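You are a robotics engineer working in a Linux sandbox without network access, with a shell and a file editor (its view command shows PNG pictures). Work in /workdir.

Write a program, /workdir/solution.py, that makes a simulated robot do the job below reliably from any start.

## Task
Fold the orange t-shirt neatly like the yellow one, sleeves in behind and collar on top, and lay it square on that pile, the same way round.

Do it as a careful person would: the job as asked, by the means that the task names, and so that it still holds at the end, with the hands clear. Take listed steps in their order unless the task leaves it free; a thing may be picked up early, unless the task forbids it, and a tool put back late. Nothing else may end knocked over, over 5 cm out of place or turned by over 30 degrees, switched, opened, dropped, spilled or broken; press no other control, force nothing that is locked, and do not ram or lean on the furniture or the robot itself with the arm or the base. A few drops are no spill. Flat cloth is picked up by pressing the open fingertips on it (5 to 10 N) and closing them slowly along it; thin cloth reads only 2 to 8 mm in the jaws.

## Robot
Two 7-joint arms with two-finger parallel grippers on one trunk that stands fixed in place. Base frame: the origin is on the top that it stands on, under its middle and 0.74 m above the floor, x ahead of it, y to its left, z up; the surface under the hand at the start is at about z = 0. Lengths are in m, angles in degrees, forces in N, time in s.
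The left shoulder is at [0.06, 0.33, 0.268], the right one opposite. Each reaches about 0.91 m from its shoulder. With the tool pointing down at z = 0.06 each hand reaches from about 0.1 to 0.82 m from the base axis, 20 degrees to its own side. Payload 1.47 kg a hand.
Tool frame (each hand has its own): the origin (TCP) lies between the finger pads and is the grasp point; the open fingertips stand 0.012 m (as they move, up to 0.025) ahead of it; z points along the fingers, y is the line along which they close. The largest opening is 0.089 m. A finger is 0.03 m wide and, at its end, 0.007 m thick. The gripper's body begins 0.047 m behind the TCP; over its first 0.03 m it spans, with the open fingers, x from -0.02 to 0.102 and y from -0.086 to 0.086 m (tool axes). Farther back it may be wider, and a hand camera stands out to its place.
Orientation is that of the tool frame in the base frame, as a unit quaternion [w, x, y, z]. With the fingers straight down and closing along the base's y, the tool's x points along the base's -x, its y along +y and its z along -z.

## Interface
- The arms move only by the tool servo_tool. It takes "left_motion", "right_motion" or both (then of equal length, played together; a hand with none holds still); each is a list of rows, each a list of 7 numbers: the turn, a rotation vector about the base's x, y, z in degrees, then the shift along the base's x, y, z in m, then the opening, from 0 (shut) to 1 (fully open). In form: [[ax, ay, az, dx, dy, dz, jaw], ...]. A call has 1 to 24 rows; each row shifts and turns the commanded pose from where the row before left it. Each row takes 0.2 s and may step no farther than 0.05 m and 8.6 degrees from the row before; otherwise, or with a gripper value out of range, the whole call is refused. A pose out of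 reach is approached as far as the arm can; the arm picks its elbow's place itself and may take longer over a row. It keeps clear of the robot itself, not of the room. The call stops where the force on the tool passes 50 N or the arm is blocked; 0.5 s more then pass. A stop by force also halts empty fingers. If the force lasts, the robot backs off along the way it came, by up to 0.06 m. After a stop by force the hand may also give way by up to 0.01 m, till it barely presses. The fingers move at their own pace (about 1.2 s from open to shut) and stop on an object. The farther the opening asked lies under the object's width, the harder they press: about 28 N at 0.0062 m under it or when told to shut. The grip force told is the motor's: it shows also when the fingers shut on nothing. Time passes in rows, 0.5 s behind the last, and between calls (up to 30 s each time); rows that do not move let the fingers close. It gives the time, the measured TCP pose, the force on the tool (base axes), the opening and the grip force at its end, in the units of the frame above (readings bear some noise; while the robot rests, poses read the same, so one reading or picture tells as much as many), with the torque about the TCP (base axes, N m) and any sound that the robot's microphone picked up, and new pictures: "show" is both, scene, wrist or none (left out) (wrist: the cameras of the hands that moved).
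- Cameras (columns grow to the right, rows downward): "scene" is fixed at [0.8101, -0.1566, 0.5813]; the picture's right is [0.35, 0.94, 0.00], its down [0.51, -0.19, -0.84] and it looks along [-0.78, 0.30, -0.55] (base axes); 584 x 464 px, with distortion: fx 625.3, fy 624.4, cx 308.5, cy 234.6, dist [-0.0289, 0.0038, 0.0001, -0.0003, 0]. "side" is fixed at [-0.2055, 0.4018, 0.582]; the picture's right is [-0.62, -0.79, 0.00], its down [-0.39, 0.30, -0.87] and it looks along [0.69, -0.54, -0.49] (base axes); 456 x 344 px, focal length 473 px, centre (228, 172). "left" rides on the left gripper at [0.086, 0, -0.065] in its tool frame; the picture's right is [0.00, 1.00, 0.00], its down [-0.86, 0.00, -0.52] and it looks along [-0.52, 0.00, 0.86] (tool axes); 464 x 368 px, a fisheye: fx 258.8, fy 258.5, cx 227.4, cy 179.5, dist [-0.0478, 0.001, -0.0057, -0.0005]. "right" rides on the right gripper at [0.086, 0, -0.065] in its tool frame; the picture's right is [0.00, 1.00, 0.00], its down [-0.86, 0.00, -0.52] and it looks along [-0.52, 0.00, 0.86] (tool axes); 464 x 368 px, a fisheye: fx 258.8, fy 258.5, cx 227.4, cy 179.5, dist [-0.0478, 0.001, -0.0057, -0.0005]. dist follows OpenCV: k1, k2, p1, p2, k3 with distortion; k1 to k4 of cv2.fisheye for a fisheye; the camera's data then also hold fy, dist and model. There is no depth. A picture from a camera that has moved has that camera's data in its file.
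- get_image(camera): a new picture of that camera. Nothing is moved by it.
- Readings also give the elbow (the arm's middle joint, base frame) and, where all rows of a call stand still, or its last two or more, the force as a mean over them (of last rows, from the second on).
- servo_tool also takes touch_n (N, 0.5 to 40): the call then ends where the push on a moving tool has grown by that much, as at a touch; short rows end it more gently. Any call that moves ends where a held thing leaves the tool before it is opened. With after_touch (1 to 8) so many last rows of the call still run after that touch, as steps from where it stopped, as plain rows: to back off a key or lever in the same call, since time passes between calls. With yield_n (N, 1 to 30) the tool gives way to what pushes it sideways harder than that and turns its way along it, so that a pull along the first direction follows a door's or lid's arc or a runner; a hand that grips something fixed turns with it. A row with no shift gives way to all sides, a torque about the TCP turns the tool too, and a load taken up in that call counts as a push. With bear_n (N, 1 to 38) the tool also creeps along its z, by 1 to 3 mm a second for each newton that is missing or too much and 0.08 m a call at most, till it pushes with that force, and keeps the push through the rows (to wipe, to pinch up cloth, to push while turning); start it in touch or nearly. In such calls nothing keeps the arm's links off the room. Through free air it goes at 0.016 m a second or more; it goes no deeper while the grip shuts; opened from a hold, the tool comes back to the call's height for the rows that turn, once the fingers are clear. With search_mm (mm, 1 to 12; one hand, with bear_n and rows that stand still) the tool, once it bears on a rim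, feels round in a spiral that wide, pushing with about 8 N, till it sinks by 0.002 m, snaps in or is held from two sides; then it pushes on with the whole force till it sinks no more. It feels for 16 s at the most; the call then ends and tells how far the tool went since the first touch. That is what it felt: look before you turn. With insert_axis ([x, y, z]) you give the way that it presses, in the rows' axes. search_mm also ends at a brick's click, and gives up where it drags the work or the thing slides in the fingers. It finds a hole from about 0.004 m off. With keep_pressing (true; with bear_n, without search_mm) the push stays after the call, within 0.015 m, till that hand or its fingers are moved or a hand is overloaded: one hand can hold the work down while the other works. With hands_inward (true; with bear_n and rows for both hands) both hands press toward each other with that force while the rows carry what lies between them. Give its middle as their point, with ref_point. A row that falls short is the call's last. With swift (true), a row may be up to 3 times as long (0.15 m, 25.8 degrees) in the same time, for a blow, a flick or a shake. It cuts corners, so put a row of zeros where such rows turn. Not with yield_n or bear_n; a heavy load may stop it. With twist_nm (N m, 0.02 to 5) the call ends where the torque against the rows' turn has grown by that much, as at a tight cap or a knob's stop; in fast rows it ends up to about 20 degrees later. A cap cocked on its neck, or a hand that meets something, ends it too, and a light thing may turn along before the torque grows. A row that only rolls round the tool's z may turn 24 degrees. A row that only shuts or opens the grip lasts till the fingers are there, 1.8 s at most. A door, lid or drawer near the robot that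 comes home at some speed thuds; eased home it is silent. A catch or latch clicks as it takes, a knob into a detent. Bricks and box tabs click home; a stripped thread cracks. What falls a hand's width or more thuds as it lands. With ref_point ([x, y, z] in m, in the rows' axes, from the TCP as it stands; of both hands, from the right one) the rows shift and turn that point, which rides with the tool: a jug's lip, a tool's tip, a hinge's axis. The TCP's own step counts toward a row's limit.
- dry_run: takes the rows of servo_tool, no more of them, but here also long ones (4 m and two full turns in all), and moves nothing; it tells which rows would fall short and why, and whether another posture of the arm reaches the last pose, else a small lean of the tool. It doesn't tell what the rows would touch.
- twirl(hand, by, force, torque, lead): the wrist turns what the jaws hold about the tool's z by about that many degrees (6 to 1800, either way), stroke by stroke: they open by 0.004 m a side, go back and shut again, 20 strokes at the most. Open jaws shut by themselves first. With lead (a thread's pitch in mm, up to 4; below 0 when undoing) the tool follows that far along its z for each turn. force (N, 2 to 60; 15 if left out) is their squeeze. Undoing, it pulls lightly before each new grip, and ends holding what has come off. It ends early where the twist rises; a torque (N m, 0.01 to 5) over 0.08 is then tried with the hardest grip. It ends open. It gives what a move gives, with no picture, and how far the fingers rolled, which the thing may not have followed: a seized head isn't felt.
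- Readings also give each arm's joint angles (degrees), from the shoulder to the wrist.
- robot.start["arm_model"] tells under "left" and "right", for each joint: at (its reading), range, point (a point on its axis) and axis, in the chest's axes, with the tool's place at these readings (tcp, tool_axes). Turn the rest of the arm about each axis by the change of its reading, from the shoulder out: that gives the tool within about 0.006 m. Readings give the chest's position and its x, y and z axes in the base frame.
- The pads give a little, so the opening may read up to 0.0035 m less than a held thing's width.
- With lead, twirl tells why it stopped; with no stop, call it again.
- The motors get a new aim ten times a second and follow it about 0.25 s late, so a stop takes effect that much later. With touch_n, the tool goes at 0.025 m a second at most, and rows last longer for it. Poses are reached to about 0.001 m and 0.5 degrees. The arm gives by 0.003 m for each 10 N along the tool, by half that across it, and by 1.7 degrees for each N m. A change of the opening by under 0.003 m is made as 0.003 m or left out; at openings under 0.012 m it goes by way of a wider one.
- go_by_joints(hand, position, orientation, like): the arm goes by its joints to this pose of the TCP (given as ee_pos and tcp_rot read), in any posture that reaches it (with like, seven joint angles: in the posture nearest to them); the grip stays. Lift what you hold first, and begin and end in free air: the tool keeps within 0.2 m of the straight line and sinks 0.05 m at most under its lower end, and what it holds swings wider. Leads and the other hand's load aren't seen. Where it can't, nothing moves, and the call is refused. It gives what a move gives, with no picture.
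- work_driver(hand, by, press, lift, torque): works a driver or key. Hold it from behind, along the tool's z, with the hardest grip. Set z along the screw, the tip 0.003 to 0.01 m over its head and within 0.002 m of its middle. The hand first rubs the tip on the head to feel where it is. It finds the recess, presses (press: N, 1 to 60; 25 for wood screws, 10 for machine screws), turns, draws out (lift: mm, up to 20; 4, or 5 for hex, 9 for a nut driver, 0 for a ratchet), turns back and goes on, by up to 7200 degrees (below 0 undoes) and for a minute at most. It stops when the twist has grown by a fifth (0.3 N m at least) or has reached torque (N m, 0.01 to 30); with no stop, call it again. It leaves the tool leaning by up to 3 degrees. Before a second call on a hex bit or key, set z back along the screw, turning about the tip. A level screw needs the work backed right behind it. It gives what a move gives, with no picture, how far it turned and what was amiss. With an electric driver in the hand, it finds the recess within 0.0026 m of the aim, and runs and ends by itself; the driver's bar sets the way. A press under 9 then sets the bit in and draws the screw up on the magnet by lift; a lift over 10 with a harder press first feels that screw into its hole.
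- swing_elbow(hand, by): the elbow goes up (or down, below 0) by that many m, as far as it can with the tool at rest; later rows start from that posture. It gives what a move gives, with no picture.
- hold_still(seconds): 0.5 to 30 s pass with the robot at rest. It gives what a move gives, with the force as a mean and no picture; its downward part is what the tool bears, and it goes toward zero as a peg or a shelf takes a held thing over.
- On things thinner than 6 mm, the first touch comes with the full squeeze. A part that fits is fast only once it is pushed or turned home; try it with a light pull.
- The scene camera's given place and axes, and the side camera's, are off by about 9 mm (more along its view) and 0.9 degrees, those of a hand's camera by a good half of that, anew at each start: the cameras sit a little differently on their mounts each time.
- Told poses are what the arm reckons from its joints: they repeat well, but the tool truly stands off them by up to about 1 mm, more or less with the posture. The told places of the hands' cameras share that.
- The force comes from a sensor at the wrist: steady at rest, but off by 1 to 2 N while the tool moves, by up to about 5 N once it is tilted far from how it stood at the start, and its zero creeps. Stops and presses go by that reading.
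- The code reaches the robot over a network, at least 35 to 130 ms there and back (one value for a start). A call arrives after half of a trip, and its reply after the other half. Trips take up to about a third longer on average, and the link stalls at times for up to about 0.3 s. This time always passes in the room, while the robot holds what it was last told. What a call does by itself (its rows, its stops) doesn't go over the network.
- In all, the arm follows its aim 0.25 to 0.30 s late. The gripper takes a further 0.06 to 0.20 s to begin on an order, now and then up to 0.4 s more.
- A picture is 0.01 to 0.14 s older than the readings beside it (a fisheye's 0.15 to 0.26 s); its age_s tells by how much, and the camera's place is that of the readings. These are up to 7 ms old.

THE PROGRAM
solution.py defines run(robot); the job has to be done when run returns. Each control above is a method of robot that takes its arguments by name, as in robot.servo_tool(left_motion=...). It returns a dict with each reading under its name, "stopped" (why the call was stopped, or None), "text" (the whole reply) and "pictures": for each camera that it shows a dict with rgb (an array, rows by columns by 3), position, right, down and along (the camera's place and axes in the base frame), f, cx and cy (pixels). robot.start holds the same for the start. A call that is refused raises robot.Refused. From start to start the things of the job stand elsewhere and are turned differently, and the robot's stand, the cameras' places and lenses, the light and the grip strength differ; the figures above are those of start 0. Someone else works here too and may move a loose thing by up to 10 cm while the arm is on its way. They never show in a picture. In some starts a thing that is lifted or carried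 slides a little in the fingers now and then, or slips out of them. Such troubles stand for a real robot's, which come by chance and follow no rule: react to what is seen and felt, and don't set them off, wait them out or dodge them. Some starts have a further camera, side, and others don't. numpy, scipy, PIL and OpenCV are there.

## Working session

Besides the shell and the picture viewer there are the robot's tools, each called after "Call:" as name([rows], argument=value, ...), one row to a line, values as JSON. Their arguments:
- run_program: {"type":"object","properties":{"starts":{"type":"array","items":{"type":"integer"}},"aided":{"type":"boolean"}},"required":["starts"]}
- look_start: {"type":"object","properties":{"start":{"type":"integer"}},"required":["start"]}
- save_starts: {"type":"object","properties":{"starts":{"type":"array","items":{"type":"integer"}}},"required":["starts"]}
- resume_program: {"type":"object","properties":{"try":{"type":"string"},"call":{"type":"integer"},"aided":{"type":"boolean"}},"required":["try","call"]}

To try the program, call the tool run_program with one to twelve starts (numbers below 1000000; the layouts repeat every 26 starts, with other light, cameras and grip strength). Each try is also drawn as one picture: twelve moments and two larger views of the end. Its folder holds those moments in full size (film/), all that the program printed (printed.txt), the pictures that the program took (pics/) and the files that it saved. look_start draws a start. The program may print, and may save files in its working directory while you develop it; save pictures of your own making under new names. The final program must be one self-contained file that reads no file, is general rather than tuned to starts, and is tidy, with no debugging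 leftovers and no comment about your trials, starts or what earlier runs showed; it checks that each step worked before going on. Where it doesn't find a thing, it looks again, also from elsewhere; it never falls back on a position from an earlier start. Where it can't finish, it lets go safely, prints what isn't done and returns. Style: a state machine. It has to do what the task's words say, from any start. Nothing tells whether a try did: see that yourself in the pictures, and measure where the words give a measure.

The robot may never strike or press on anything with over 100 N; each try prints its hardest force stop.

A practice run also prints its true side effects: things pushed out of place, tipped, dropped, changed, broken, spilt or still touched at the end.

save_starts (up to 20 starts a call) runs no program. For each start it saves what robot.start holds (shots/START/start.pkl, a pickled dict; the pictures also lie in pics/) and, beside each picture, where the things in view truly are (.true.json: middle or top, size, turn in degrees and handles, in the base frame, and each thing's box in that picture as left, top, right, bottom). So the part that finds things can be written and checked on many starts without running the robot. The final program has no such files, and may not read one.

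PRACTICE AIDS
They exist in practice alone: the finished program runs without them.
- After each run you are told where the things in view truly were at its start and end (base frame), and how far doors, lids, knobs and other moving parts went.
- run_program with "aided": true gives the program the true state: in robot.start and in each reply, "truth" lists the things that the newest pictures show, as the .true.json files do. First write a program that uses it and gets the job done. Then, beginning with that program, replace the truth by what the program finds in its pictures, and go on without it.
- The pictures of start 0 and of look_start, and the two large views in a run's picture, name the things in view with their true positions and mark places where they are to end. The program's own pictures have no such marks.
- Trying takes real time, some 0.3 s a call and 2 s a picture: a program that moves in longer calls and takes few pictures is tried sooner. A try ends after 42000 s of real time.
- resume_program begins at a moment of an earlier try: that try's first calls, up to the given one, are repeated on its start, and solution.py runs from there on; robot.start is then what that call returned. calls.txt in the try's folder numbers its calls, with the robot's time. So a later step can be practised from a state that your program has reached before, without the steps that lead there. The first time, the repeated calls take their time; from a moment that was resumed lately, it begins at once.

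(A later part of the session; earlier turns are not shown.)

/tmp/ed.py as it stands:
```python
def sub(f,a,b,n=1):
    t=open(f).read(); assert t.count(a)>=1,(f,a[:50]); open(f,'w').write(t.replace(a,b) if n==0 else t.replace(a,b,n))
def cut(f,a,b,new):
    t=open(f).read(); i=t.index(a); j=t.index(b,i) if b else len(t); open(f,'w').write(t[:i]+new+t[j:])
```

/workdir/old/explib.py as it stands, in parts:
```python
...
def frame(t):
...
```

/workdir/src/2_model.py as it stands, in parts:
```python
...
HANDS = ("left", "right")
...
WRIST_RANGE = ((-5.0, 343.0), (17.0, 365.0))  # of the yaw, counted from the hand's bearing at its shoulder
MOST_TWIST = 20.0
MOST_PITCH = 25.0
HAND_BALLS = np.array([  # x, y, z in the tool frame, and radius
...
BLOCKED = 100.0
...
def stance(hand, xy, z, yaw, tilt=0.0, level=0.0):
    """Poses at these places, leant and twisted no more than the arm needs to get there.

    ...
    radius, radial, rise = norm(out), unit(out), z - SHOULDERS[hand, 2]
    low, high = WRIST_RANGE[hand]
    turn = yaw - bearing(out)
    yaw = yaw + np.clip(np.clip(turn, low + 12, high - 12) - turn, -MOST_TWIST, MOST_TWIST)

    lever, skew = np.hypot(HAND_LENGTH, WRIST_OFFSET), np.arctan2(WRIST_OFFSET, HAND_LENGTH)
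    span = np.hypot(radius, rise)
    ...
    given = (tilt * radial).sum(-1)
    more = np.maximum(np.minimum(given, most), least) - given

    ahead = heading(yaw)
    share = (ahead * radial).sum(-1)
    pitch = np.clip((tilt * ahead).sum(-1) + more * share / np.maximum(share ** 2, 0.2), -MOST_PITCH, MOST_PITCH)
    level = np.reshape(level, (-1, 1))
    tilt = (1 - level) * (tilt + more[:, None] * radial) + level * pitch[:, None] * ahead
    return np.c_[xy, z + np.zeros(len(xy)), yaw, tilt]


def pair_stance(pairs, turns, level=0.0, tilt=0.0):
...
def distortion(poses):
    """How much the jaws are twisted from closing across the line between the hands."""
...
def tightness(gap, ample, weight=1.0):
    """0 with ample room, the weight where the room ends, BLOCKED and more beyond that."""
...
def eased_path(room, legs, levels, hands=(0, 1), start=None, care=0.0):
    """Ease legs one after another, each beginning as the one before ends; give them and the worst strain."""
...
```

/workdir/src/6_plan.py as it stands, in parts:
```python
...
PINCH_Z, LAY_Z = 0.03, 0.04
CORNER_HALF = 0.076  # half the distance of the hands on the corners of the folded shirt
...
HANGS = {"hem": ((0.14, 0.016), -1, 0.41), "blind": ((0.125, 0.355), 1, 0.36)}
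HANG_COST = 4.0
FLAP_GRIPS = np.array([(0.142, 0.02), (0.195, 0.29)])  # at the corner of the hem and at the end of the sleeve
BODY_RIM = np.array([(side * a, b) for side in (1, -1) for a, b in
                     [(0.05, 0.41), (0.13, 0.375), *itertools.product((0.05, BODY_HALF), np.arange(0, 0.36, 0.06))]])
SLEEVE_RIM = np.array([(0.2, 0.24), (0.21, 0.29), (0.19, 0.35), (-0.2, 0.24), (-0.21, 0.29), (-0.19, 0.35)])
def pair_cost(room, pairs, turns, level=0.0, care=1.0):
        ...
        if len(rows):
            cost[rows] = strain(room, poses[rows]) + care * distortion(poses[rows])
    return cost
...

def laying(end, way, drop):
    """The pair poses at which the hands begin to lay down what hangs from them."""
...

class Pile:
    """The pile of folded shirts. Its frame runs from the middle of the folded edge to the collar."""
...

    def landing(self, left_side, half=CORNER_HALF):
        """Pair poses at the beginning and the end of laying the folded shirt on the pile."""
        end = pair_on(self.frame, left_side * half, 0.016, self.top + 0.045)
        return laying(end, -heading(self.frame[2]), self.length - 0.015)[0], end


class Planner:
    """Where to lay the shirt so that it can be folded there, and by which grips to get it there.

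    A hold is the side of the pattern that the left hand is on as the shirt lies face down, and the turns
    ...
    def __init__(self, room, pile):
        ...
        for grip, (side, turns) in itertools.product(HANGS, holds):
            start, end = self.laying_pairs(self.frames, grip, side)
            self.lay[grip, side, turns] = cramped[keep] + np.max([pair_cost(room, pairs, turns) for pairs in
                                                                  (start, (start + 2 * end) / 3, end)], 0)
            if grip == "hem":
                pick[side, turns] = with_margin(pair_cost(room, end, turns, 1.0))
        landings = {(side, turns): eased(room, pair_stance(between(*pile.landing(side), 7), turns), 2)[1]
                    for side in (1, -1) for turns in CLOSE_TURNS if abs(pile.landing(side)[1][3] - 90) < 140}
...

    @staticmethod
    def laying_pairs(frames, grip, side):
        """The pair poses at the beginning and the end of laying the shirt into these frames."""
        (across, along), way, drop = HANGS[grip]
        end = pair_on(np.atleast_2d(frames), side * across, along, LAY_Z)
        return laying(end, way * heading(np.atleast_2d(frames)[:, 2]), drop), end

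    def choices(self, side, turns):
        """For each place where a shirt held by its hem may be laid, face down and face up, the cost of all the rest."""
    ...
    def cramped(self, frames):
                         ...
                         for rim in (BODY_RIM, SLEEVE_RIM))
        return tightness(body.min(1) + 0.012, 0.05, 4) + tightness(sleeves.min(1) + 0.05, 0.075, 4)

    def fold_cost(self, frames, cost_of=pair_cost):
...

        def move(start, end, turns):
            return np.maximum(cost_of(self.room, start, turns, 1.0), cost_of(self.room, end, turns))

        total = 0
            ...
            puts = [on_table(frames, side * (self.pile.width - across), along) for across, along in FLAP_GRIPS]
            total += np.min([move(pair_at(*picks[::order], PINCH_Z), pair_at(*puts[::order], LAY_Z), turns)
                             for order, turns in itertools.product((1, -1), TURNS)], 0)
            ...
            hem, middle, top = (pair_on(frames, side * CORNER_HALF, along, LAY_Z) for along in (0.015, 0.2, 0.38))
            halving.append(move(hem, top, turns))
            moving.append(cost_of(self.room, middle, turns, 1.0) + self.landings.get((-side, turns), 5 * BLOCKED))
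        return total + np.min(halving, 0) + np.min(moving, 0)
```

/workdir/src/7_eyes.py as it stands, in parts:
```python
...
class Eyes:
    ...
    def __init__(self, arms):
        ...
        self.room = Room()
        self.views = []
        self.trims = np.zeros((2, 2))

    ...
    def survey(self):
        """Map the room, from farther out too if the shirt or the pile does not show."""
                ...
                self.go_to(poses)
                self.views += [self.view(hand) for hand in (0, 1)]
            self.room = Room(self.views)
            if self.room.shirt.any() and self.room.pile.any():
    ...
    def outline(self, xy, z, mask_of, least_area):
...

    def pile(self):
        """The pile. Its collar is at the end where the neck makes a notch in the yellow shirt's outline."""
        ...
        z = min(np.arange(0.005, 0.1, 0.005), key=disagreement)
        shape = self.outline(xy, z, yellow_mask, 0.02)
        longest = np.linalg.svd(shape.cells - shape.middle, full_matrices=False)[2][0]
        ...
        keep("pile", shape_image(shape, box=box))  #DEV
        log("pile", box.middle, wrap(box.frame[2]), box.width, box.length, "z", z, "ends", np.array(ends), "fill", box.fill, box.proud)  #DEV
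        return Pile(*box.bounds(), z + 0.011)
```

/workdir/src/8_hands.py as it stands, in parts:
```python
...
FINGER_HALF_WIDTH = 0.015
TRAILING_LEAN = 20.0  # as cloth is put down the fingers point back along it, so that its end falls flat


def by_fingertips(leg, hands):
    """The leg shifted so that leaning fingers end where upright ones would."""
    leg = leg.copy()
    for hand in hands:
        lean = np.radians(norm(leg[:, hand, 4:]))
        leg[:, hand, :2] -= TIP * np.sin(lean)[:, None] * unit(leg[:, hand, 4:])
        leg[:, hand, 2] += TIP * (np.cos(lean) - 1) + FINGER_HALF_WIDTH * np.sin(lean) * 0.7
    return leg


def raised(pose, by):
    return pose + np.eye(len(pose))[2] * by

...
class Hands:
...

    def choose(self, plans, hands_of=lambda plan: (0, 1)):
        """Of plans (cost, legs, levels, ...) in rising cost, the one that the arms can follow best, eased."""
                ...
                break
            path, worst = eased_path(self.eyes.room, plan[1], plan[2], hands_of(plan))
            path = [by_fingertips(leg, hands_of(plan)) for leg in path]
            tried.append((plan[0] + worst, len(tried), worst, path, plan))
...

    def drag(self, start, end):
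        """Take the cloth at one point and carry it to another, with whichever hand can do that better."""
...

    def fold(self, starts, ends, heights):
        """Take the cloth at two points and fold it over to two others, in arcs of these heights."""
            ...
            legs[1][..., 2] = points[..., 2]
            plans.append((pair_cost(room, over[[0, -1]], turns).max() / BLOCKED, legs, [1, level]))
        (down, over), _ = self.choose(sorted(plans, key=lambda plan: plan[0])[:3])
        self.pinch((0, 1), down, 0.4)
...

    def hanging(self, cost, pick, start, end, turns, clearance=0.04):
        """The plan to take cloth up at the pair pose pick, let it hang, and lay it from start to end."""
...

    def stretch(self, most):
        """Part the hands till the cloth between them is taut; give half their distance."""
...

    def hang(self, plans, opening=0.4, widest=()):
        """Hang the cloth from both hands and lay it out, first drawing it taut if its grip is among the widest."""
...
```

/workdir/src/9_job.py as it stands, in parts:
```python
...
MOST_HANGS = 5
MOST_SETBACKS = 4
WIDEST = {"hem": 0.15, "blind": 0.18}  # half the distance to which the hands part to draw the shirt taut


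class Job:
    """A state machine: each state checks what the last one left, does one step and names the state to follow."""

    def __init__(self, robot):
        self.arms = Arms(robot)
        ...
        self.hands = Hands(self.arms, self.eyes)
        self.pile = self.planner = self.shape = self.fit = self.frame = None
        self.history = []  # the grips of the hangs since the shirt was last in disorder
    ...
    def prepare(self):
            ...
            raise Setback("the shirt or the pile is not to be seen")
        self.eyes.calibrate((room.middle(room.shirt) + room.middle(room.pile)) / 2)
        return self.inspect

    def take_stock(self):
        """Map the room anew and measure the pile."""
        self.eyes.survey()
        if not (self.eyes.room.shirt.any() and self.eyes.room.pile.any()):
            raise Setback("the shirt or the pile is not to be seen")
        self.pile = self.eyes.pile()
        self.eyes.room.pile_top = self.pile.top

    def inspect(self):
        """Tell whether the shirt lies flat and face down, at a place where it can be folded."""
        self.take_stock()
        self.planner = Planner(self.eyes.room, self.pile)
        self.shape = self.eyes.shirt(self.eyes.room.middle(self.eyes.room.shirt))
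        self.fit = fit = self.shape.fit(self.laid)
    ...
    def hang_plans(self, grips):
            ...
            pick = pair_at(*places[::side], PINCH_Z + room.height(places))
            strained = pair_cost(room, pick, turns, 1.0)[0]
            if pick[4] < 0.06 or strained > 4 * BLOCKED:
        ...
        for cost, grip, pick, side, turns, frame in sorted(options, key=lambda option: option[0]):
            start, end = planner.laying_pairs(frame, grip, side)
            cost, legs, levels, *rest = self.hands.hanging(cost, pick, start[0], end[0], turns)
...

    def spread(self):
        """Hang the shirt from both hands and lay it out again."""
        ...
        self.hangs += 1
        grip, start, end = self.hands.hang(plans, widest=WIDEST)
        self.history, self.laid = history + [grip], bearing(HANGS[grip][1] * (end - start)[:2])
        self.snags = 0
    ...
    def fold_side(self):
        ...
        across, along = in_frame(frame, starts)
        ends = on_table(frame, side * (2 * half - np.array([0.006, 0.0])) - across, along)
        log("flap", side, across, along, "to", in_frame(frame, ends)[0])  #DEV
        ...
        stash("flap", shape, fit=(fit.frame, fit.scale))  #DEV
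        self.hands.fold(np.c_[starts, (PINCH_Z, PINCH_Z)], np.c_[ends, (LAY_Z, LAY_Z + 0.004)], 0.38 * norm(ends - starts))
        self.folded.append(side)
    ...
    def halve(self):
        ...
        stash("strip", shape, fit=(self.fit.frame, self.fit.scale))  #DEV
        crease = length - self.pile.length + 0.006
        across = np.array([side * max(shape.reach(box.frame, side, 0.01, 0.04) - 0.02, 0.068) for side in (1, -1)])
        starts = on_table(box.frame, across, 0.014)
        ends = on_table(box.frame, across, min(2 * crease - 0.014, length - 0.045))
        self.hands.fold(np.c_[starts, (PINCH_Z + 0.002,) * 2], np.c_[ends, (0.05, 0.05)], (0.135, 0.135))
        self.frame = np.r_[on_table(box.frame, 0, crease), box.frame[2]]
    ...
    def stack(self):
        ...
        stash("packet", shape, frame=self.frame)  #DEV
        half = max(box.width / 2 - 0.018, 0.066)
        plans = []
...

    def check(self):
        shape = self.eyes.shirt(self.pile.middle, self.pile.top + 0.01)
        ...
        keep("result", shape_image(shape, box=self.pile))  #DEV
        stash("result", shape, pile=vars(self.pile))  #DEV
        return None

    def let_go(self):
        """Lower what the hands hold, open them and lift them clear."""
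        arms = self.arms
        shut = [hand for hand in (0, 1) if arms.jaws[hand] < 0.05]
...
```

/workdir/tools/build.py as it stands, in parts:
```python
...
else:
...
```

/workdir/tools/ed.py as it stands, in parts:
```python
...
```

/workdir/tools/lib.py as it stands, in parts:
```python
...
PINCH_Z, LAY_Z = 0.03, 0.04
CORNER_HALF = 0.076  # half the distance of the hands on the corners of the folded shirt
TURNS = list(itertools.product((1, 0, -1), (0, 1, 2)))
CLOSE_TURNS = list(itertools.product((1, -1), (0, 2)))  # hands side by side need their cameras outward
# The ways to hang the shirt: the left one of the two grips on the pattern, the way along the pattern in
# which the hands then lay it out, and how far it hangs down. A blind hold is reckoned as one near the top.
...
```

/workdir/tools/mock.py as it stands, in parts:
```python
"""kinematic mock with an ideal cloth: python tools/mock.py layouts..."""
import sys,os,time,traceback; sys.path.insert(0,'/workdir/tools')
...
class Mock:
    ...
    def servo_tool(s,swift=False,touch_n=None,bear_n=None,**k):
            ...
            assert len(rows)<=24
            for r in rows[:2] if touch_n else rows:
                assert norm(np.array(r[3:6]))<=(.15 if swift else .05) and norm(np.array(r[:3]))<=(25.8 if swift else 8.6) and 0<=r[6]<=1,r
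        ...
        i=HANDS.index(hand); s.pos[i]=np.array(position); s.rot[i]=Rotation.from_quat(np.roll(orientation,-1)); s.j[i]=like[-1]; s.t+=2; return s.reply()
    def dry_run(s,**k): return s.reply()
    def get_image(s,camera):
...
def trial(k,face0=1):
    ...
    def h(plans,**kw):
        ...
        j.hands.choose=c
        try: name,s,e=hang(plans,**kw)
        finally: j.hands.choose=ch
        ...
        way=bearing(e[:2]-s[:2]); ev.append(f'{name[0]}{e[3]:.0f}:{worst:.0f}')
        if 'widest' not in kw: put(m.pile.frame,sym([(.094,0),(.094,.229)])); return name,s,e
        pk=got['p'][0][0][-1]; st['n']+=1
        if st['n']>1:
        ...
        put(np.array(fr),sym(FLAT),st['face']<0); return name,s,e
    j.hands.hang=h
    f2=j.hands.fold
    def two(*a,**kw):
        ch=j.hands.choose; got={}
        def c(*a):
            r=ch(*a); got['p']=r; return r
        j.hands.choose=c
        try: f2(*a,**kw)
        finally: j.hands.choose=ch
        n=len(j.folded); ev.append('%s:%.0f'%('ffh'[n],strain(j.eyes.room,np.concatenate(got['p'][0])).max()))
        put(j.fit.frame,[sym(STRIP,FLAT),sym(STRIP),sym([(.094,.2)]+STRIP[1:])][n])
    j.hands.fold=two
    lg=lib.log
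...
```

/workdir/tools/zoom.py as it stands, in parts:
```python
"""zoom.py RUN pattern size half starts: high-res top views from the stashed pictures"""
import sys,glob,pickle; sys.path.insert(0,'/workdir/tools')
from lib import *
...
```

```bash
cd /workdir && cat > /tmp/e2.py <<'E'
import sys; sys.path.insert(0,'/workdir/tools')
from ed import *
f='src/6_plan.py'
sub(f,"CLOSE_TURNS = list(itertools.product((1, -1), (0, 2)))  # hands side by side need their cameras outward\n",
"CLOSE_TURNS = [turns for turns in TURNS if turns != (0, 1)]  # side by side, the cameras cannot both be inward\n")
sub(f,"CORNER_HALF = 0.076","CORNER_HALF = 0.066")
E
python /tmp/e2.py && python tools/build.py lib && cat > /tmp/bind.py <<'E'
import sys,time; sys.path.insert(0,'/workdir/tools')
from lib import *
from sheet import sheet
import pickle
ims=[];Ls=[]
for k in [int(a) for a in sys.argv[1:]]:
    r,pile=pickle.load(open(f'/tmp/world{k}.pkl','rb')); t=time.time(); p=Planner(r,pile); F=p.frames
    def move(s,e,turns): return np.maximum(pair_cost(r,s,turns,1.),pair_cost(r,e,turns))
    sides=[]
    for side in (1,-1):
        picks=[on_table(F,side*a,b) for a,b in FLAP_GRIPS]; puts=[on_table(F,side*(.189-a),b) for a,b in FLAP_GRIPS]
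        sides.append(np.min([move(pair_at(*picks[::o],.03),pair_at(*puts[::o],.04),t_) for o,t_ in itertools.product((1,-1),TURNS)],0))
    hv=[];mv=[];pk=[]
    for side,turns in itertools.product((1,-1),CLOSE_TURNS):
        hem,mid,top=(pair_on(F,side*.066,a,.04) for a in (.015,.2,.38))
        hv.append(move(hem,top,turns)); c=pair_cost(r,mid,turns,1.); pk.append(c); mv.append(c+p.landings.get((-side,turns),500))
    C=dict(cr=p.cramped(F),lay=np.min([c for h,c in p.lay.items() if h[0]=='hem'],0)-p.cramped(F),sides=sides[0]+sides[1],halve=np.min(hv,0),pick=np.min(pk,0),mv=np.min(mv,0))
    tot=sum(v for n,v in C.items() if n!='pick'); i=np.argmin(tot); t2=tot-C['mv']+C['pick']; j=np.argmin(t2)
    print(k,'n',len(F),'ok',(tot<100).sum(),'good',(tot<40).sum(),{n:round(v[i]) for n,v in C.items()},'| free of handedness',(t2<100).sum(),round(t2[j]),'onward',[round(p.onward[f].min()) for f in (1,-1)],'blind',round(min(p.blind_choices(t_).min() for t_ in TURNS)),'%.0fs'%(time.time()-t),flush=True)
    im=cv2.resize(room_image(r),None,fx=1,fy=1)
    for ii,col in ((j,(0,160,0)),(i,(0,0,255))):
        O=BODY[:1]+[(.156,.22),(.2,.24),(.2,.33)]+BODY[2:]
        cv2.polylines(im,[((on_table(F[ii],*np.array(O+[(-a,b) for a,b in O[::-1]]).T)-r.grid.low)/.005)[:,::-1].astype(np.int32)],1,col,1)
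    ims.append(im[:,40:320]);Ls.append(k)
cv2.imwrite('/workdir/view/a.png',sheet(ims,5,310,Ls))
E
python /tmp/bind.py 0 1 5 6 7 11 12 13 14 15 17 18 19 21 22
```

```text
0 n 3000 ok 183 good 183 {'cr': 0, 'lay': 3, 'sides': 2, 'halve': 2, 'pick': 1, 'mv': 1} | free of handedness 281 6 onward [19, 19] blind 25 7s
1 n 1028 ok 0 good 0 {'cr': 1, 'lay': 4, 'sides': 531, 'halve': 214, 'pick': 1, 'mv': 112} | free of handedness 0 751 onward [881, 884] blind 931 4s
5 n 2379 ok 0 good 0 {'cr': 4, 'lay': 108, 'sides': 1, 'halve': 5, 'pick': 3, 'mv': 115} | free of handedness 0 121 onward [252, 252] blind 269 6s
6 n 3000 ok 42 good 42 {'cr': 1, 'lay': 1, 'sides': 5, 'halve': 2, 'pick': 1, 'mv': 1} | free of handedness 94 6 onward [25, 25] blind 31 7s
7 n 2749 ok 151 good 151 {'cr': 0, 'lay': 1, 'sides': 3, 'halve': 2, 'pick': 1, 'mv': 1} | free of handedness 203 7 onward [18, 18] blind 28 7s
11 n 1906 ok 0 good 0 {'cr': 4, 'lay': 5, 'sides': 4, 'halve': 321, 'pick': 3, 'mv': 3} | free of handedness 0 142 onward [355, 355] blind 372 5s
12 n 2728 ok 1 good 1 {'cr': 0, 'lay': 4, 'sides': 3, 'halve': 7, 'pick': 4, 'mv': 9} | free of handedness 12 6 onward [42, 42] blind 52 7s
13 n 1643 ok 7 good 7 {'cr': 2, 'lay': 2, 'sides': 3, 'halve': 2, 'pick': 1, 'mv': 2} | free of handedness 7 10 onward [28, 27] blind 39 5s
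14 n 97 ok 0 good 0 {'cr': 3, 'lay': 108, 'sides': 14, 'halve': 294, 'pick': 1, 'mv': 6} | free of handedness 0 421 onward [451, 446] blind 636 3s
15 n 2142 ok 0 good 0 {'cr': 1, 'lay': 4, 'sides': 128, 'halve': 3, 'pick': 3, 'mv': 12} | free of handedness 1 19 onward [166, 166] blind 181 5s
17 n 2060 ok 0 good 0 {'cr': 3, 'lay': 3, 'sides': 3, 'halve': 126, 'pick': 2, 'mv': 2} | free of handedness 0 123 onward [156, 156] blind 167 6s
18 n 1569 ok 3 good 3 {'cr': 1, 'lay': 2, 'sides': 4, 'halve': 2, 'pick': 1, 'mv': 1} | free of handedness 3 11 onward [28, 27] blind 41 4s
19 n 271 ok 0 good 0 {'cr': 4, 'lay': 255, 'sides': 8, 'halve': 10, 'pick': 8, 'mv': 8} | free of handedness 0 243 onward [304, 301] blind 355 2s
21 n 1821 ok 0 good 0 {'cr': 3, 'lay': 1, 'sides': 13, 'halve': 226, 'pick': 163, 'mv': 376} | free of handedness 0 407 onward [640, 649] blind 813 6s
22 n 1352 ok 0 good 0 {'cr': 6, 'lay': 182, 'sides': 391, 'halve': 170, 'pick': 133, 'mv': 134} | free of handedness 0 882 onward [901, 901] blind 1141 5s
```

View /workdir/view/a.png

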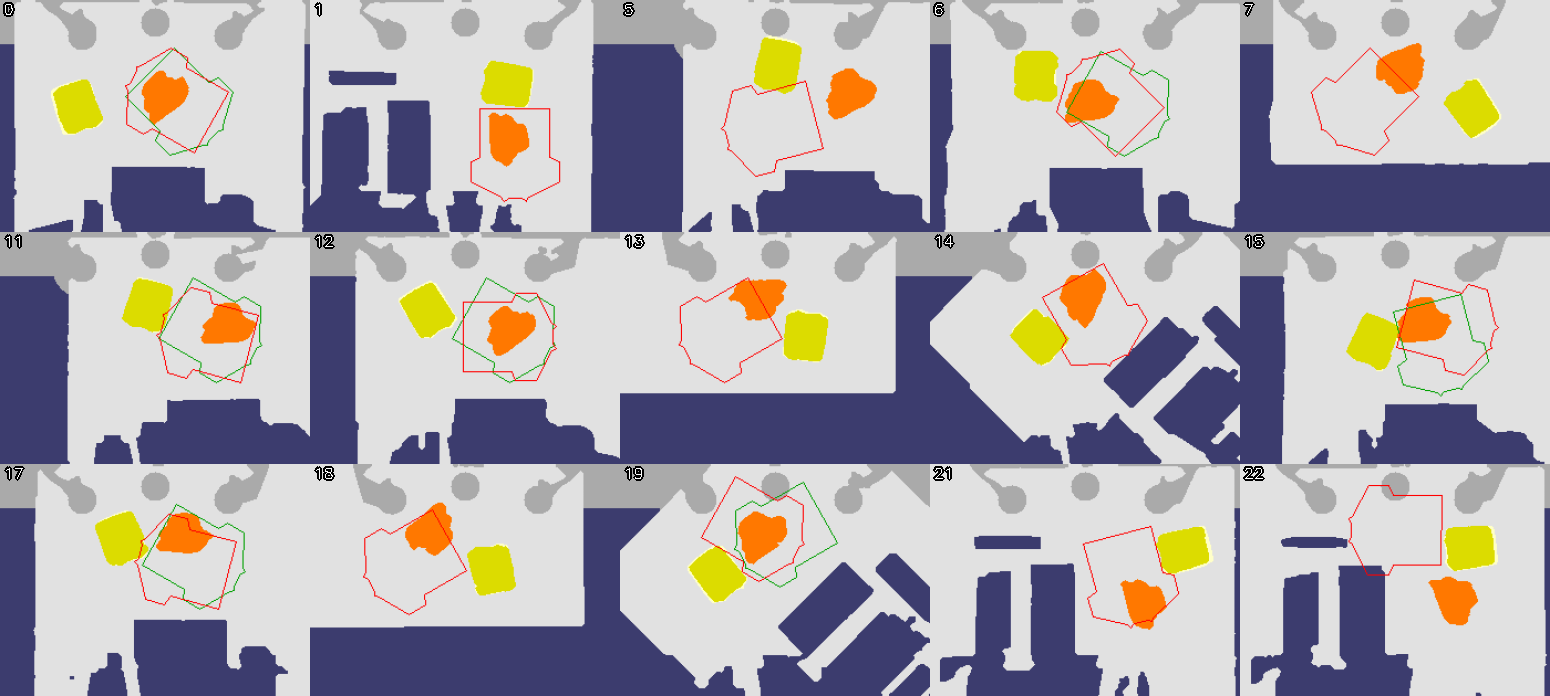

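```bash
cd /workdir && cat > /tmp/e3.py <<'E'
import sys; sys.path.insert(0,'/workdir/tools')
from ed import *
f='src/2_model.py'
cut(f,"    low, high = WRIST_RANGE[hand]\n    turn = yaw - bearing(out)","    lever, skew","")
sub(f,'''    more = np.maximum(np.minimum(given, most), least) - given

''','''    more = np.maximum(np.minimum(given, most), least) - given

    low, high = WRIST_RANGE[hand]
    turn = yaw - bearing(out)
    askew = wrap(2 * turn) / 2
    free = np.degrees(np.arccos(np.clip(abs(np.clip(0, least, most)) / MOST_PITCH, 0, 1)))
    wanted = np.clip(turn - level * (askew - np.clip(askew, -free, free)), low + 12, high - 12)
    yaw = yaw + np.clip(wanted - turn, -MOST_TWIST, MOST_TWIST)

''')
sub(f,"np.clip(0, least, most)","np.maximum(np.minimum(0, most), least)")
sub(f,"MOST_TWIST = 20.0\nMOST_PITCH = 25.0","MOST_TWIST = 30.0\nMOST_PITCH = 33.0")
f='src/8_hands.py'
cut(f,"def by_fingertips","def raised",'''def by_fingertips(leg, hands):
    """The leg shifted so that leaning fingers meet the table where upright ones would."""
    leg = leg.copy()
    for hand in hands:
        closing, ahead = heading(leg[:, hand, 3] + 90), heading(leg[:, hand, 3])
        roll, pitch = (np.radians((leg[:, hand, 4:] * axis).sum(-1)) for axis in (closing, ahead))
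        leg[:, hand, :2] -= TIP * np.sin(roll)[:, None] * closing
        leg[:, hand, 2] += TIP * (np.cos(np.hypot(roll, pitch)) - 1) + 0.8 * FINGER_HALF_WIDTH * abs(np.sin(pitch))
    return leg


''')
E
python /tmp/e3.py && python tools/build.py lib && python /tmp/bind.py 1 5 11 12 13 14 15 17 18 19 21 22
```

```text
1 n 1028 ok 0 good 0 {'cr': 1, 'lay': 4, 'sides': 531, 'halve': 214, 'pick': 1, 'mv': 2} | free of handedness 0 751 onward [771, 775] blind 822 4s
5 n 2379 ok 0 good 0 {'cr': 4, 'lay': 108, 'sides': 1, 'halve': 5, 'pick': 3, 'mv': 115} | free of handedness 0 121 onward [252, 252] blind 265 6s
11 n 1906 ok 0 good 0 {'cr': 4, 'lay': 5, 'sides': 4, 'halve': 335, 'pick': 3, 'mv': 3} | free of handedness 0 133 onward [369, 369] blind 383 5s
12 n 2728 ok 16 good 16 {'cr': 0, 'lay': 2, 'sides': 2, 'halve': 10, 'pick': 2, 'mv': 2} | free of handedness 33 7 onward [29, 29] blind 37 7s
13 n 1643 ok 13 good 13 {'cr': 2, 'lay': 2, 'sides': 3, 'halve': 2, 'pick': 1, 'mv': 2} | free of handedness 14 10 onward [26, 26] blind 38 5s
14 n 97 ok 0 good 0 {'cr': 3, 'lay': 108, 'sides': 14, 'halve': 294, 'pick': 1, 'mv': 6} | free of handedness 0 421 onward [451, 446] blind 636 3s
15 n 2142 ok 3 good 3 {'cr': 2, 'lay': 3, 'sides': 7, 'halve': 1, 'pick': 1, 'mv': 2} | free of handedness 4 14 onward [32, 32] blind 42 6s
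17 n 2060 ok 4 good 4 {'cr': 0, 'lay': 2, 'sides': 6, 'halve': 2, 'pick': 3, 'mv': 10} | free of handedness 7 14 onward [39, 39] blind 50 6s
18 n 1569 ok 8 good 8 {'cr': 1, 'lay': 2, 'sides': 4, 'halve': 2, 'pick': 1, 'mv': 2} | free of handedness 9 11 onward [25, 25] blind 39 4s
19 n 271 ok 0 good 0 {'cr': 4, 'lay': 255, 'sides': 8, 'halve': 10, 'pick': 8, 'mv': 8} | free of handedness 0 243 onward [304, 301] blind 354 2s
21 n 1821 ok 0 good 0 {'cr': 3, 'lay': 1, 'sides': 13, 'halve': 226, 'pick': 163, 'mv': 375} | free of handedness 0 407 onward [640, 641] blind 811 6s
22 n 1352 ok 0 good 0 {'cr': 6, 'lay': 182, 'sides': 391, 'halve': 170, 'pick': 133, 'mv': 133} | free of handedness 0 882 onward [901, 901] blind 1131 5s
```

```bash
cd /workdir && cat > tools/terms.py <<'E'
import sys; sys.path.insert(0,'/workdir/tools')
from lib import *
def terms(room,poses):
    out={}
    B=[]
    for hand in (0,1):
        p=poses[:,hand]; balls,span=arm_balls(hand,p); B.append(balls); low,high=WRIST_RANGE[hand]; turn=p[:,3]-bearing(p[:,:2]-SHOULDERS[hand,:2]); n=len(HAND_BALLS); h='LR'[hand]
        out.update({h+'far':UPPER_ARM+FOREARM-.008-span,h+'near':span-LEAST_REACH,h+'wrist':np.minimum(turn-low,high-turn)/500,h+'post':ball_gap(balls,RADII,np.r_[POST_BALLS,COLUMN_BALLS[1-hand]])-.005,
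          h+'col':ball_gap(balls[:,:n],RADII[:n],COLUMN_BALLS[hand])-.005,h+'tall':room.tall_gap(balls,RADII)-.005,h+'low':room.low_gap(balls,RADII)})
    g=ball_gaps(B[0],RADII,B[1],RADII); a=n+1
    out['hands']=g[:,:n,:n].min((1,2)); out['wrists']=g[:,:a,:a].min((1,2)); out['arms']=np.minimum(g[:,a:].min((1,2)),g[:,:,a:].min((1,2)))-.015
    return {k:round(float(v.min())*1000) for k,v in out.items() if v.min()<0}
def why(room,pairs,level,turnset=TURNS):
    r=[(strain(room,pair_stance(p,t,level)).max(),i,t) for i,p in enumerate(pairs) for t in turnset]
    c,i,t=min(r); P=pair_stance(pairs[i],t,level); return round(c),t,np.round(pairs[i],2).tolist(),terms(room,P),'eased %.0f'%eased(room,np.repeat(P[:1],2,0),2,level=level,care=1)[1]
E
cat >> /tmp/bind.py <<'E'
E
sed -i 's/^    im=cv2.resize(room_image/    from terms import why\n    f=F[i]; print("   frame",f.round(2))\n    Q=dict(hem=([pair_on(f,s*.066,.015,.04) for s in (1,-1)],1),top=([pair_on(f,s*.066,.38,.04) for s in (1,-1)],0),mid=([pair_on(f,s*.066,.2,.04) for s in (1,-1)],1),laystart=([p.laying_pairs(f,"hem",s)[0][0] for s in (1,-1)],0),layend=([p.laying_pairs(f,"hem",s)[1][0] for s in (1,-1)],0),**{"flap%d"%s:([pair_at(*[on_table(f,s*a,b) for a,b in FLAP_GRIPS][::o],.03) for o in (1,-1)],1) for s in (1,-1)})\n    for n,(pp,lv) in Q.items():\n        w=why(r,pp,lv)\n        if w[0]>=100: print("     ",n,*w)\n    im=cv2.resize(room_image/' /tmp/bind.py && python /tmp/bind.py 1 5 11 14 19 21 22
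```

```text
1 n 1028 ok 0 good 0 {'cr': 1, 'lay': 4, 'sides': 531, 'halve': 214, 'pick': 1, 'mv': 2} | free of handedness 0 751 onward [771, 775] blind 822 4s
   frame [0.39 0.23 0.  ]
      top 214 (1, 1) [0.77, 0.23, 0.04, 90.0, 0.07] {'Rtall': -52} eased 164
      flap-1 181 (0, 0) [0.55, 0.06, 0.03, 168.89, 0.14] {'Rtall': -36} eased 9
5 n 2379 ok 0 good 0 {'cr': 4, 'lay': 108, 'sides': 1, 'halve': 5, 'pick': 3, 'mv': 115} | free of handedness 0 121 onward [252, 252] blind 265 7s
   frame [4.20e-01 1.80e-01 2.85e+02]
11 n 1906 ok 0 good 0 {'cr': 4, 'lay': 5, 'sides': 4, 'halve': 335, 'pick': 3, 'mv': 3} | free of handedness 0 133 onward [369, 369] blind 383 5s
   frame [  0.43   0.43 255.  ]
      hem 255 (1, 1) [0.43, 0.41, 0.04, 165.0, 0.07] {'Rfar': -43} eased 136
      top 141 (-1, 1) [0.33, 0.06, 0.04, 165.0, 0.07] {'Llow': -4} eased 134
14 n 97 ok 0 good 0 {'cr': 3, 'lay': 108, 'sides': 14, 'halve': 294, 'pick': 1, 'mv': 6} | free of handedness 0 421 onward [451, 446] blind 636 3s
   frame [ 0.12 -0.05 30.  ]
      hem 112 (-1, 0) [0.13, -0.05, 0.04, 120.0, 0.07] {'Lpost': -5} eased 3
      top 294 (0, 0) [0.45, 0.13, 0.04, 120.0, 0.07] {'Ltall': -44, 'Rtall': 0} eased 120
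      layend 108 (-1, 0) [0.13, -0.05, 0.04, 120.0, 0.14] {'Lpost': -3} eased 2
19 n 271 ok 0 good 0 {'cr': 4, 'lay': 255, 'sides': 8, 'halve': 10, 'pick': 8, 'mv': 8} | free of handedness 0 243 onward [304, 301] blind 354 2s
   frame [ 0.09 -0.26 60.  ]
21 n 1821 ok 0 good 0 {'cr': 3, 'lay': 1, 'sides': 13, 'halve': 226, 'pick': 163, 'mv': 375} | free of handedness 0 407 onward [640, 641] blind 811 6s
   frame [ 0.22  0.15 15.  ]
      top 226 (1, 0) [0.59, 0.24, 0.04, 105.0, 0.07] {'Rtall': -61} eased 6
      mid 163 (1, 0) [0.42, 0.2, 0.04, 105.0, 0.07] {'Rtall': -30} eased 1
22 n 1352 ok 0 good 0 {'cr': 6, 'lay': 182, 'sides': 391, 'halve': 170, 'pick': 133, 'mv': 133} | free of handedness 0 882 onward [901, 901] blind 1131 5s
   frame [2.0e-01 2.1e-01 2.7e+02]
      hem 152 (1, 1) [0.2, 0.19, 0.04, -0.0, 0.07] {'Rpost': -25} eased 8
      top 141 (0, 2) [0.2, -0.17, 0.04, -0.0, 0.07] {'Ltall': -17} eased 4
      mid 133 (1, 1) [0.2, 0.01, 0.04, -0.0, 0.07] {'Rpost': -16} eased 4
      flap1 229 (0, 0) [0.37, 0.05, 0.03, 101.11, 0.14] {'Rtall': -62} eased 169
      flap-1 137 (0, 2) [0.03, 0.06, 0.03, 78.89, 0.14] {'Rpost': -18} eased 119
```

```bash
cd /workdir && cat > /tmp/e4.py <<'E'
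import sys; sys.path.insert(0,'/workdir/tools')
from ed import *
f='src/8_hands.py'
sub(f,"def choose(self, plans, hands_of=lambda plan: (0, 1)):","def choose(self, plans, care=0.0, hands_of=lambda plan: (0, 1)):")
sub(f,"plan[1], plan[2], hands_of(plan))\n            path = [by","plan[1], plan[2], hands_of(plan), care=care)\n            path = [by")
cut(f,"    def drag(self","    def fold(self",'''    def alone(self, courses, level):
        """The hand, and its leg, that can best follow one of these courses of points while the other keeps aside."""
        room, plans = self.eyes.room, []
        for rows, hand, turn in itertools.product(courses, (0, 1), (180, 130, 230)):
            poses = stance(hand, rows[:, :2], rows[:, 2], bearing(rows[:, :2] - SHOULDERS[hand, :2]) + turn, 0.0, level)
            legs = [np.stack([poses, np.tile(aside, (len(poses), 1))][::1 - 2 * hand], 1)
                    for aside in parking(room, 1 - hand)]
            costs = [strain(room, leg).max() for leg in legs]
            leg = legs[np.argmin(np.round(costs))]
            plans.append((min(costs) / BLOCKED, [leg[:3], leg[3:]], [1, level[3:]], hand))
        path, (*_, hand) = self.choose(sorted(plans, key=lambda plan: plan[0]), hands_of=lambda plan: plan[3:])
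        return hand, path

    def drag(self, start, end):
        """Take the cloth at one point and carry it to another."""
        rows = np.r_[between(raised(start, 0.05), start, 3), arc(start, end, 0.3)]
        hand, (down, over) = self.alone([rows], np.r_[1, 1, 1, np.linspace(1, 0, len(rows) - 3)])
        self.pinch((hand,), down, 0.4)
        self.put_down((hand,), over, end[:2] - start[:2])

    def feel(self, places):
        """The height of what lies at one of these places, by a light touch of the shut fingertips."""
        arms = self.arms
        hand, (down, _) = self.alone([between([*xy, 0.17], [*xy, 0.11], 6) for xy in places], np.ones(6))
        arms.travel(self.eyes.room, down[0], jaw=0.0)
        deep = down[-1:].copy()
        deep[:, hand, 2] -= 0.11
        arms.move([down], hands=(hand,), touch_n=3) or arms.move([deep], hands=(hand,), stride=0.002, touch_n=3)
        lean = np.radians(norm(arms.poses[hand, 4:]))
        height = arms.poses[hand, 2] - TIP * np.cos(lean) - FINGER_HALF_WIDTH * np.sin(lean)
        arms.move([down[:1]], jaw=0.4, hands=(hand,))
        return height

''')
sub(f,"def fold(self, starts, ends, heights):","def fold(self, starts, ends, heights, care):")
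sub(f,"plans.append((pair_cost(room, over[[0, -1]], turns).max() / BLOCKED, legs, [1, level]))","plans.append((pair_cost(room, over[[0, -1]], turns, level[[0, -1]], care).max() / BLOCKED, legs, [1, level]))")
sub(f,"self.choose(sorted(plans, key=lambda plan: plan[0])[:3])","self.choose(sorted(plans, key=lambda plan: plan[0])[:5], care)")
cut(f,"    def hanging(self","    def stretch(self",'''    def hanging(self, cost, pick, over, course, turns):
        """The plan to take cloth up at the pair pose pick, lift it by way of over, and lay it along the course."""
        room = self.eyes.room
        up = np.r_[between(pick, over, 7)[:-1], between(over, np.r_[course[0, :4], pick[4]], 7)]
        level = np.clip(np.linspace(1, -2, len(up)), 0, 1)
        legs = [pair_stance(between(raised(pick, 0.05), pick, 3), turns, 1.0), pair_stance(up, turns, level),
                self.laying_leg(course, turns)]
        swept = np.concatenate([between(*leg[:, :2], 5) for leg in legs[1][3:]])
        cost += tightness(room.grid.read(room.tall, swept).min() + 0.01, 0.12, 4)
        return cost, legs, [1, level, 0], course, turns

    @staticmethod
    def laying_leg(course, turns):
        return pair_stance(course, turns, 0.0, trailing(course[-1, :2] - course[0, :2], len(course)))

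''')
cut(f,"    def hang(self",None,'''    def hang(self, plans):
        """Hang the shirt from both hands, draw it taut and lay it out; give the grip and the course taken."""
        (down, up, lay), (*_, course, turns, grip) = self.choose(plans, 0.3)
        log("hang", grip, "pick", down[-1, :, :2].ravel(), "start", course[1], "end", course[-1], turns)  #DEV
        self.pinch((0, 1), down, 0.4)
        self.arms.follow([up], hands=(0, 1))
        if self.holds((0, 1)):
            taut = self.stretch(WIDEST[grip])
            log("taut", taut)  #DEV
            for half in np.linspace(taut, min(taut, course[0, 4]), 3):
                leg = self.laying_leg(np.c_[course[:, :4], np.full(len(course), half)], turns)
                (leg,), worst = eased_path(self.eyes.room, [leg], [0], start=self.arms.poses, care=0.3)
                leg = by_fingertips(leg, (0, 1))
                if worst < BLOCKED and self.arms.in_reach([leg]):
                    lay = leg
                    break
        self.put_down((0, 1), lay, course[-1, :2] - course[0, :2])
        return grip, course

    def carry(self, plans):
        """Lift the folded shirt by its folded edge, let it come to rest and lay it down slowly."""
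        (down, up, lay), (*_, course, turns) = self.choose(plans, PACKET_CARE)
        log("hang packet", "pick", down[-1, :, :2].ravel(), "start", course[0], "end", course[-1], turns)  #DEV
        self.pinch((0, 1), down, 0.55)
        self.arms.follow([up], hands=(0, 1), stride=0.03)
        self.arms.robot.hold_still(seconds=1.0)
        [self.arms.robot.get_image(camera=name) for name in HANDS]  #DEV
        self.put_down((0, 1), lay, course[-1, :2] - course[0, :2], stride=0.02)
''')
sub(f,"TRAILING_LEAN = 20.0",'WIDEST = {"hem": 0.15, "blind": 0.18}  # half the distance to which the hands part to draw the shirt taut\nTRAILING_LEAN = 20.0')

f='src/6_plan.py'
sub(f,"HANG_COST = 4.0\n","HANG_COST = 4.0\nFLAP_CARE, PACKET_CARE = 1.5, 6.0\n")
cut(f,"def laying(end","class Pile",'')
cut(f,"    def landing(self","class Planner",'''    def landing(self, left_side, half=CORNER_HALF):
        """The course of pair poses that draws the hanging, folded shirt over the collar's end onto the pile."""
        beyond = self.length + 0.04
        places = np.r_[[(beyond, self.length + 0.03)], between((beyond, self.length + 0.015), (0.06, 0.042), 9),
                       [(0.026, 0.032)]]
        return np.array([pair_on(self.frame, left_side * half, along, self.top + z) for along, z in places])


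''')
sub(f,"start, end = self.laying_pairs(self.frames, grip, side)\n            self.lay[grip, side, turns] = cramped[keep] + np.max([pair_cost(room, pairs, turns) for pairs in\n                                                                  (start, (start + 2 * end) / 3, end)], 0)",
"course = self.course(self.frames, grip, side)\n            self.lay[grip, side, turns] = cramped[keep] + np.max([pair_cost(room, pairs, turns, care=0.3)\n                                                                  for pairs in course[[1, 7, -1]]], 0)")
sub(f,"pair_cost(room, end, turns, 1.0))","pair_cost(room, course[-1], turns, 1.0, 0.3))")
sub(f,"pair_stance(between(*pile.landing(side), 7), turns), 2)[1]","pair_stance(pile.landing(side), turns), 2, care=PACKET_CARE)[1]")
cut(f,"    @staticmethod\n    def laying_pairs","    def choices",'''    @staticmethod
    def course(frames, grip, side):
        """The pair poses by which the hanging shirt is laid into these frames, from just above the table on."""
        (across, along), way, drop = HANGS[grip]
        places = np.r_[[(drop, drop + 0.04)], between((drop, drop), (0, 0), 10)]
        return np.array([pair_on(frames, side * across, along - way * back, LAY_Z + z) for back, z in places])

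''')
sub(f,'''        def move(start, end, turns):
            return np.maximum(cost_of(self.room, start, turns, 1.0), cost_of(self.room, end, turns))
''','''        def move(start, end, turns, care):
            return np.maximum(cost_of(self.room, start, turns, 1.0, care), cost_of(self.room, end, turns, 0.0, care))
''')
sub(f,"pair_at(*puts[::order], LAY_Z), turns)","pair_at(*puts[::order], LAY_Z), turns, FLAP_CARE)")
sub(f,"halving.append(move(hem, top, turns))","halving.append(move(hem, top, turns, PACKET_CARE / 2))")
sub(f,"cost_of(self.room, middle, turns, 1.0) +","cost_of(self.room, middle, turns, 1.0, PACKET_CARE) +")
sub(f,"tightness(body.min(1) + 0.012, 0.05, 4)","tightness(body.min(1) + 0.012, 0.06, 8)")
sub(f,"(0.05, 0.41), (0.13, 0.375)","(0.05, 0.425), (0.13, 0.385)")
sub(f,"cost[rows] = strain(room, poses[rows])","cost[rows] = strain(room, poses[rows])")

f='src/7_eyes.py'
cut(f,"    def pile(self):","        shape = self.outline(xy, z, yellow_mask",'''    def pile(self, top):
        """The pile. Its collar is at the end where the neck makes a notch in the yellow shirt's outline."""
''')
sub(f,"self.outline(xy, z, yellow_mask, 0.02)","self.outline(self.room.middle(self.room.pile), top - 0.011, yellow_mask, 0.02)")
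sub(f,'"z", z, "ends"','"z", top, "ends"')
sub(f,"Pile(*box.bounds(), z + 0.011)","Pile(*box.bounds(), top)")
sub(f,"        self.views = []\n        self.trims","        self.trims")
sub(f,"        self.views = []\n        for stations","        views = []\n        for stations")
sub(f,"self.views += [","views += [")
sub(f,"Room(self.views)","Room(views)")

f='src/9_job.py'
cut(f,"WIDEST = ","\n\n\nclass Job","")
sub(f,"MOST_SETBACKS = 4\n\n","MOST_SETBACKS = 4\n")
sub(f,'''room.middle(room.pile)) / 2)
        return self.inspect
''','''room.middle(room.pile)) / 2)
        return self.gauge

    def gauge(self):
        """Feel how high the pile is."""
        self.eyes.survey()
        room = self.eyes.room
        places = room.grid.xy[room.grid.grown(room.pile, -0.05)]
        if not len(places):
            raise Setback("the pile is not to be seen")
        self.pile_top = self.hands.feel(places[::len(places) // 6 + 1])
        log("felt", self.pile_top)  #DEV
        if self.pile_top < 0.008:
            raise Setback("the pile was not where it had been seen")
        return self.inspect
''')
sub(f,"self.pile = self.planner = self.shape","self.pile = self.pile_top = self.planner = self.shape")
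sub(f,"        self.pile = self.eyes.pile()\n        self.eyes.room.pile_top = self.pile.top","        self.eyes.room.pile_top = self.pile_top\n        self.pile = self.eyes.pile(self.pile_top)")
sub(f,"        self.planner = Planner(self.eyes.room, self.pile)\n","        if not (self.planner and self.planner.holds_for(self.eyes.room, self.pile)):\n            self.planner = Planner(self.eyes.room, self.pile)\n")
sub(f,"pair_cost(room, pick, turns, 1.0)[0]","pair_cost(room, pick, turns, 1.0, 0.3)[0]")
cut(f,"            start, end = planner.laying_pairs(frame, grip, side)","    def spread",'''            course = planner.course(frame, grip, side)
            over = np.r_[(2 * pick[:2] + course[0, :2]) / 3, course[0, 2], (2 * pick[3] + course[0, 3]) / 3, pick[4]]
            yield *self.hands.hanging(cost, pick, over, course, turns), grip

''')
sub(f,"grip, start, end = self.hands.hang(plans, widest=WIDEST)","grip, course = self.hands.hang(plans)")
sub(f,"(end - start)[:2])","(course[-1] - course[0])[:2])")
sub(f,"side * (2 * half - np.array([0.006, 0.0])) - across","side * (2 * half + np.array([0.005, 0.026])) - across")
sub(f,"0.38 * norm(ends - starts))","0.38 * norm(ends - starts),\n                        FLAP_CARE)")
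sub(f,"crease = length - self.pile.length + 0.006","crease = length - self.pile.length + 0.012")
sub(f,"max(shape.reach(box.frame, side, 0.01, 0.04) - 0.02, 0.068)","max(shape.reach(box.frame, side, 0.01, 0.04) - 0.016, 0.062)")
sub(f,"min(2 * crease - 0.014, length - 0.045))","min(2 * crease - 0.014, length - 0.035))")
sub(f,"(0.135, 0.135))","(0.135, 0.135), PACKET_CARE / 2)")
cut(f,"        half = max(box.width / 2 - 0.018, 0.066)","    def check",'''        self.hands.carry(self.carry_plans(box, -1, 0.016, 0.0))
        return self.check

    def carry_plans(self, box, flip, inset, ground):
        half = max(box.width / 2 - 0.016, 0.062)
        plans = []
        for side, turns in itertools.product((1, -1), CLOSE_TURNS):
            pick = pair_on(box.frame, side * half, inset, ground + PINCH_Z + 0.006)
            course = self.pile.landing(flip * side, half)
            over = pair_on(box.frame, side * half, 0.09, course[0, 2])
            if max(abs(pick[3] - 90), abs(course[0, 3] - 90)) < 140:
                cost = pair_cost(self.eyes.room, np.array([pick, *course[[0, -1]]]), turns, (1, 0, 0), PACKET_CARE)
                plans.append(self.hands.hanging(cost.max() / BLOCKED, pick, over, course, turns))
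        return sorted(plans, key=lambda plan: plan[0])

''')
sub(f,'''        stash("result", shape, pile=vars(self.pile))  #DEV
''','''        stash("result", shape, pile=vars(self.pile))  #DEV
        if not hasattr(self, "again"):  #DEV
            self.again = 1  #DEV
            self.hands.carry(self.carry_plans(box, 1, 0.008, self.pile.top))  #DEV
            return self.check  #DEV
''')
f='src/6_plan.py'
sub(f,"    @staticmethod\n    def course(",'''    def holds_for(self, room, pile):
        """Whether the pile and the other things still stand as they did for this plan."""
        near = (norm(room.grid.xy - (0.3, 0)) < 0.45) & (np.maximum(room.floor, self.room.floor) < 0.1)
        return (norm(pile.middle - self.pile.middle) < 0.01 and abs(wrap(pile.frame[2] - self.pile.frame[2])) < 5
                and np.percentile(abs(room.floor - self.room.floor)[near], 95) < 0.02)

    @staticmethod
    def course(''')
f='tools/mock.py'
sub(f,"    def dry_run","    def hold_still(s,**k): return s.reply()\n    def dry_run")
sub(f,"for r in rows[:2] if touch_n else rows:","for r in rows[:2] if touch_n else rows:")
sub(f,"try: name,s,e=hang(plans,**kw)","try: name,course=hang(plans); s,e=course[[0,-1]]")
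sub(f,"        if 'widest' not in kw: put(m.pile.frame,sym([(.094,0),(.094,.229)])); return name,s,e\n","")
sub(f,"return name,s,e","return name,course",0)
sub(f,"    j.hands.hang=h\n","""    j.hands.hang=h
    carry=j.hands.carry; feel=j.hands.feel
    def ca(plans):
        ch=j.hands.choose; got={}
        def c(*a):
            r=ch(*a); got['p']=r; return r
        j.hands.choose=c
        try: carry(plans)
        finally: j.hands.choose=ch
        P=np.concatenate(got['p'][0]); ev.append('p:%.0f/%.1f'%(strain(j.eyes.room,P).max(),distortion(P).max())); put(m.pile.frame,sym([(.094,0),(.094,.229)]))
    j.hands.carry=ca; j.hands.feel=lambda p:(feel(p),.042)[1]
""")
E
python /tmp/e4.py && python tools/build.py lib && tools/mocks.sh 0 2 3 6 7 8 9 10 12 13 16 20
```

```text
0 1 15s sim 200 b105:2 h150:1 f:1 f:1 h:1 p:1/0.0 | p:1/0.0 |
2 1 18s sim 233 b150:1 h-0:1 f:1 f:1 h:3 p:2/0.1 | p:6/0.5 |
3 1 17s sim 244 b150:1 h180:1 f:1 f:1 h:2 p:3/0.3 | p:2/0.0 |
6 1 18s sim 233 b120:1 h90:2 f:1 f:3 h:1 p:1/0.1 | !the arms can |
7 1 17s sim 265 b90:2 h-0:1 h15:1 f:1 f:1 h:1 p:1/0.1 | p:2/0.7 |
8 1 18s sim 215 b150:0 h150:3 f:1 f:1 h:1 p:1/0.0 | p:5/0.2 |
9 1 15s sim 194 b135:0 h150:1 f:1 f:1 h:2 p:1/0.0 | p:1/0.0 |
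10 1 20s sim 232 b165:1 h165:2 f:3 f:2 h:1 p:11/1.7 | p:3/0.1 |
12 1 18s sim 227 b165:1 h165:2 f:1 f:1 h:7 p:1/0.0 | p:4/0.1 |
13 1 19s sim 266 b15:2 h60:1 h30:2 f:1 f:3 h:1 p:1/0.0 | p:1/0.0 |
16 1 18s sim 220 b105:1 h15:1 f:1 f:1 h:2 p:3/0.1 | p:3/0.1 |
20 1 15s sim 231 b150:1 h180:1 f:2 f:1 h:2 p:6/0.3 | p:1/0.0 |
```

```bash
cd /workdir && python tools/build.py
```

```text
(no output)
```

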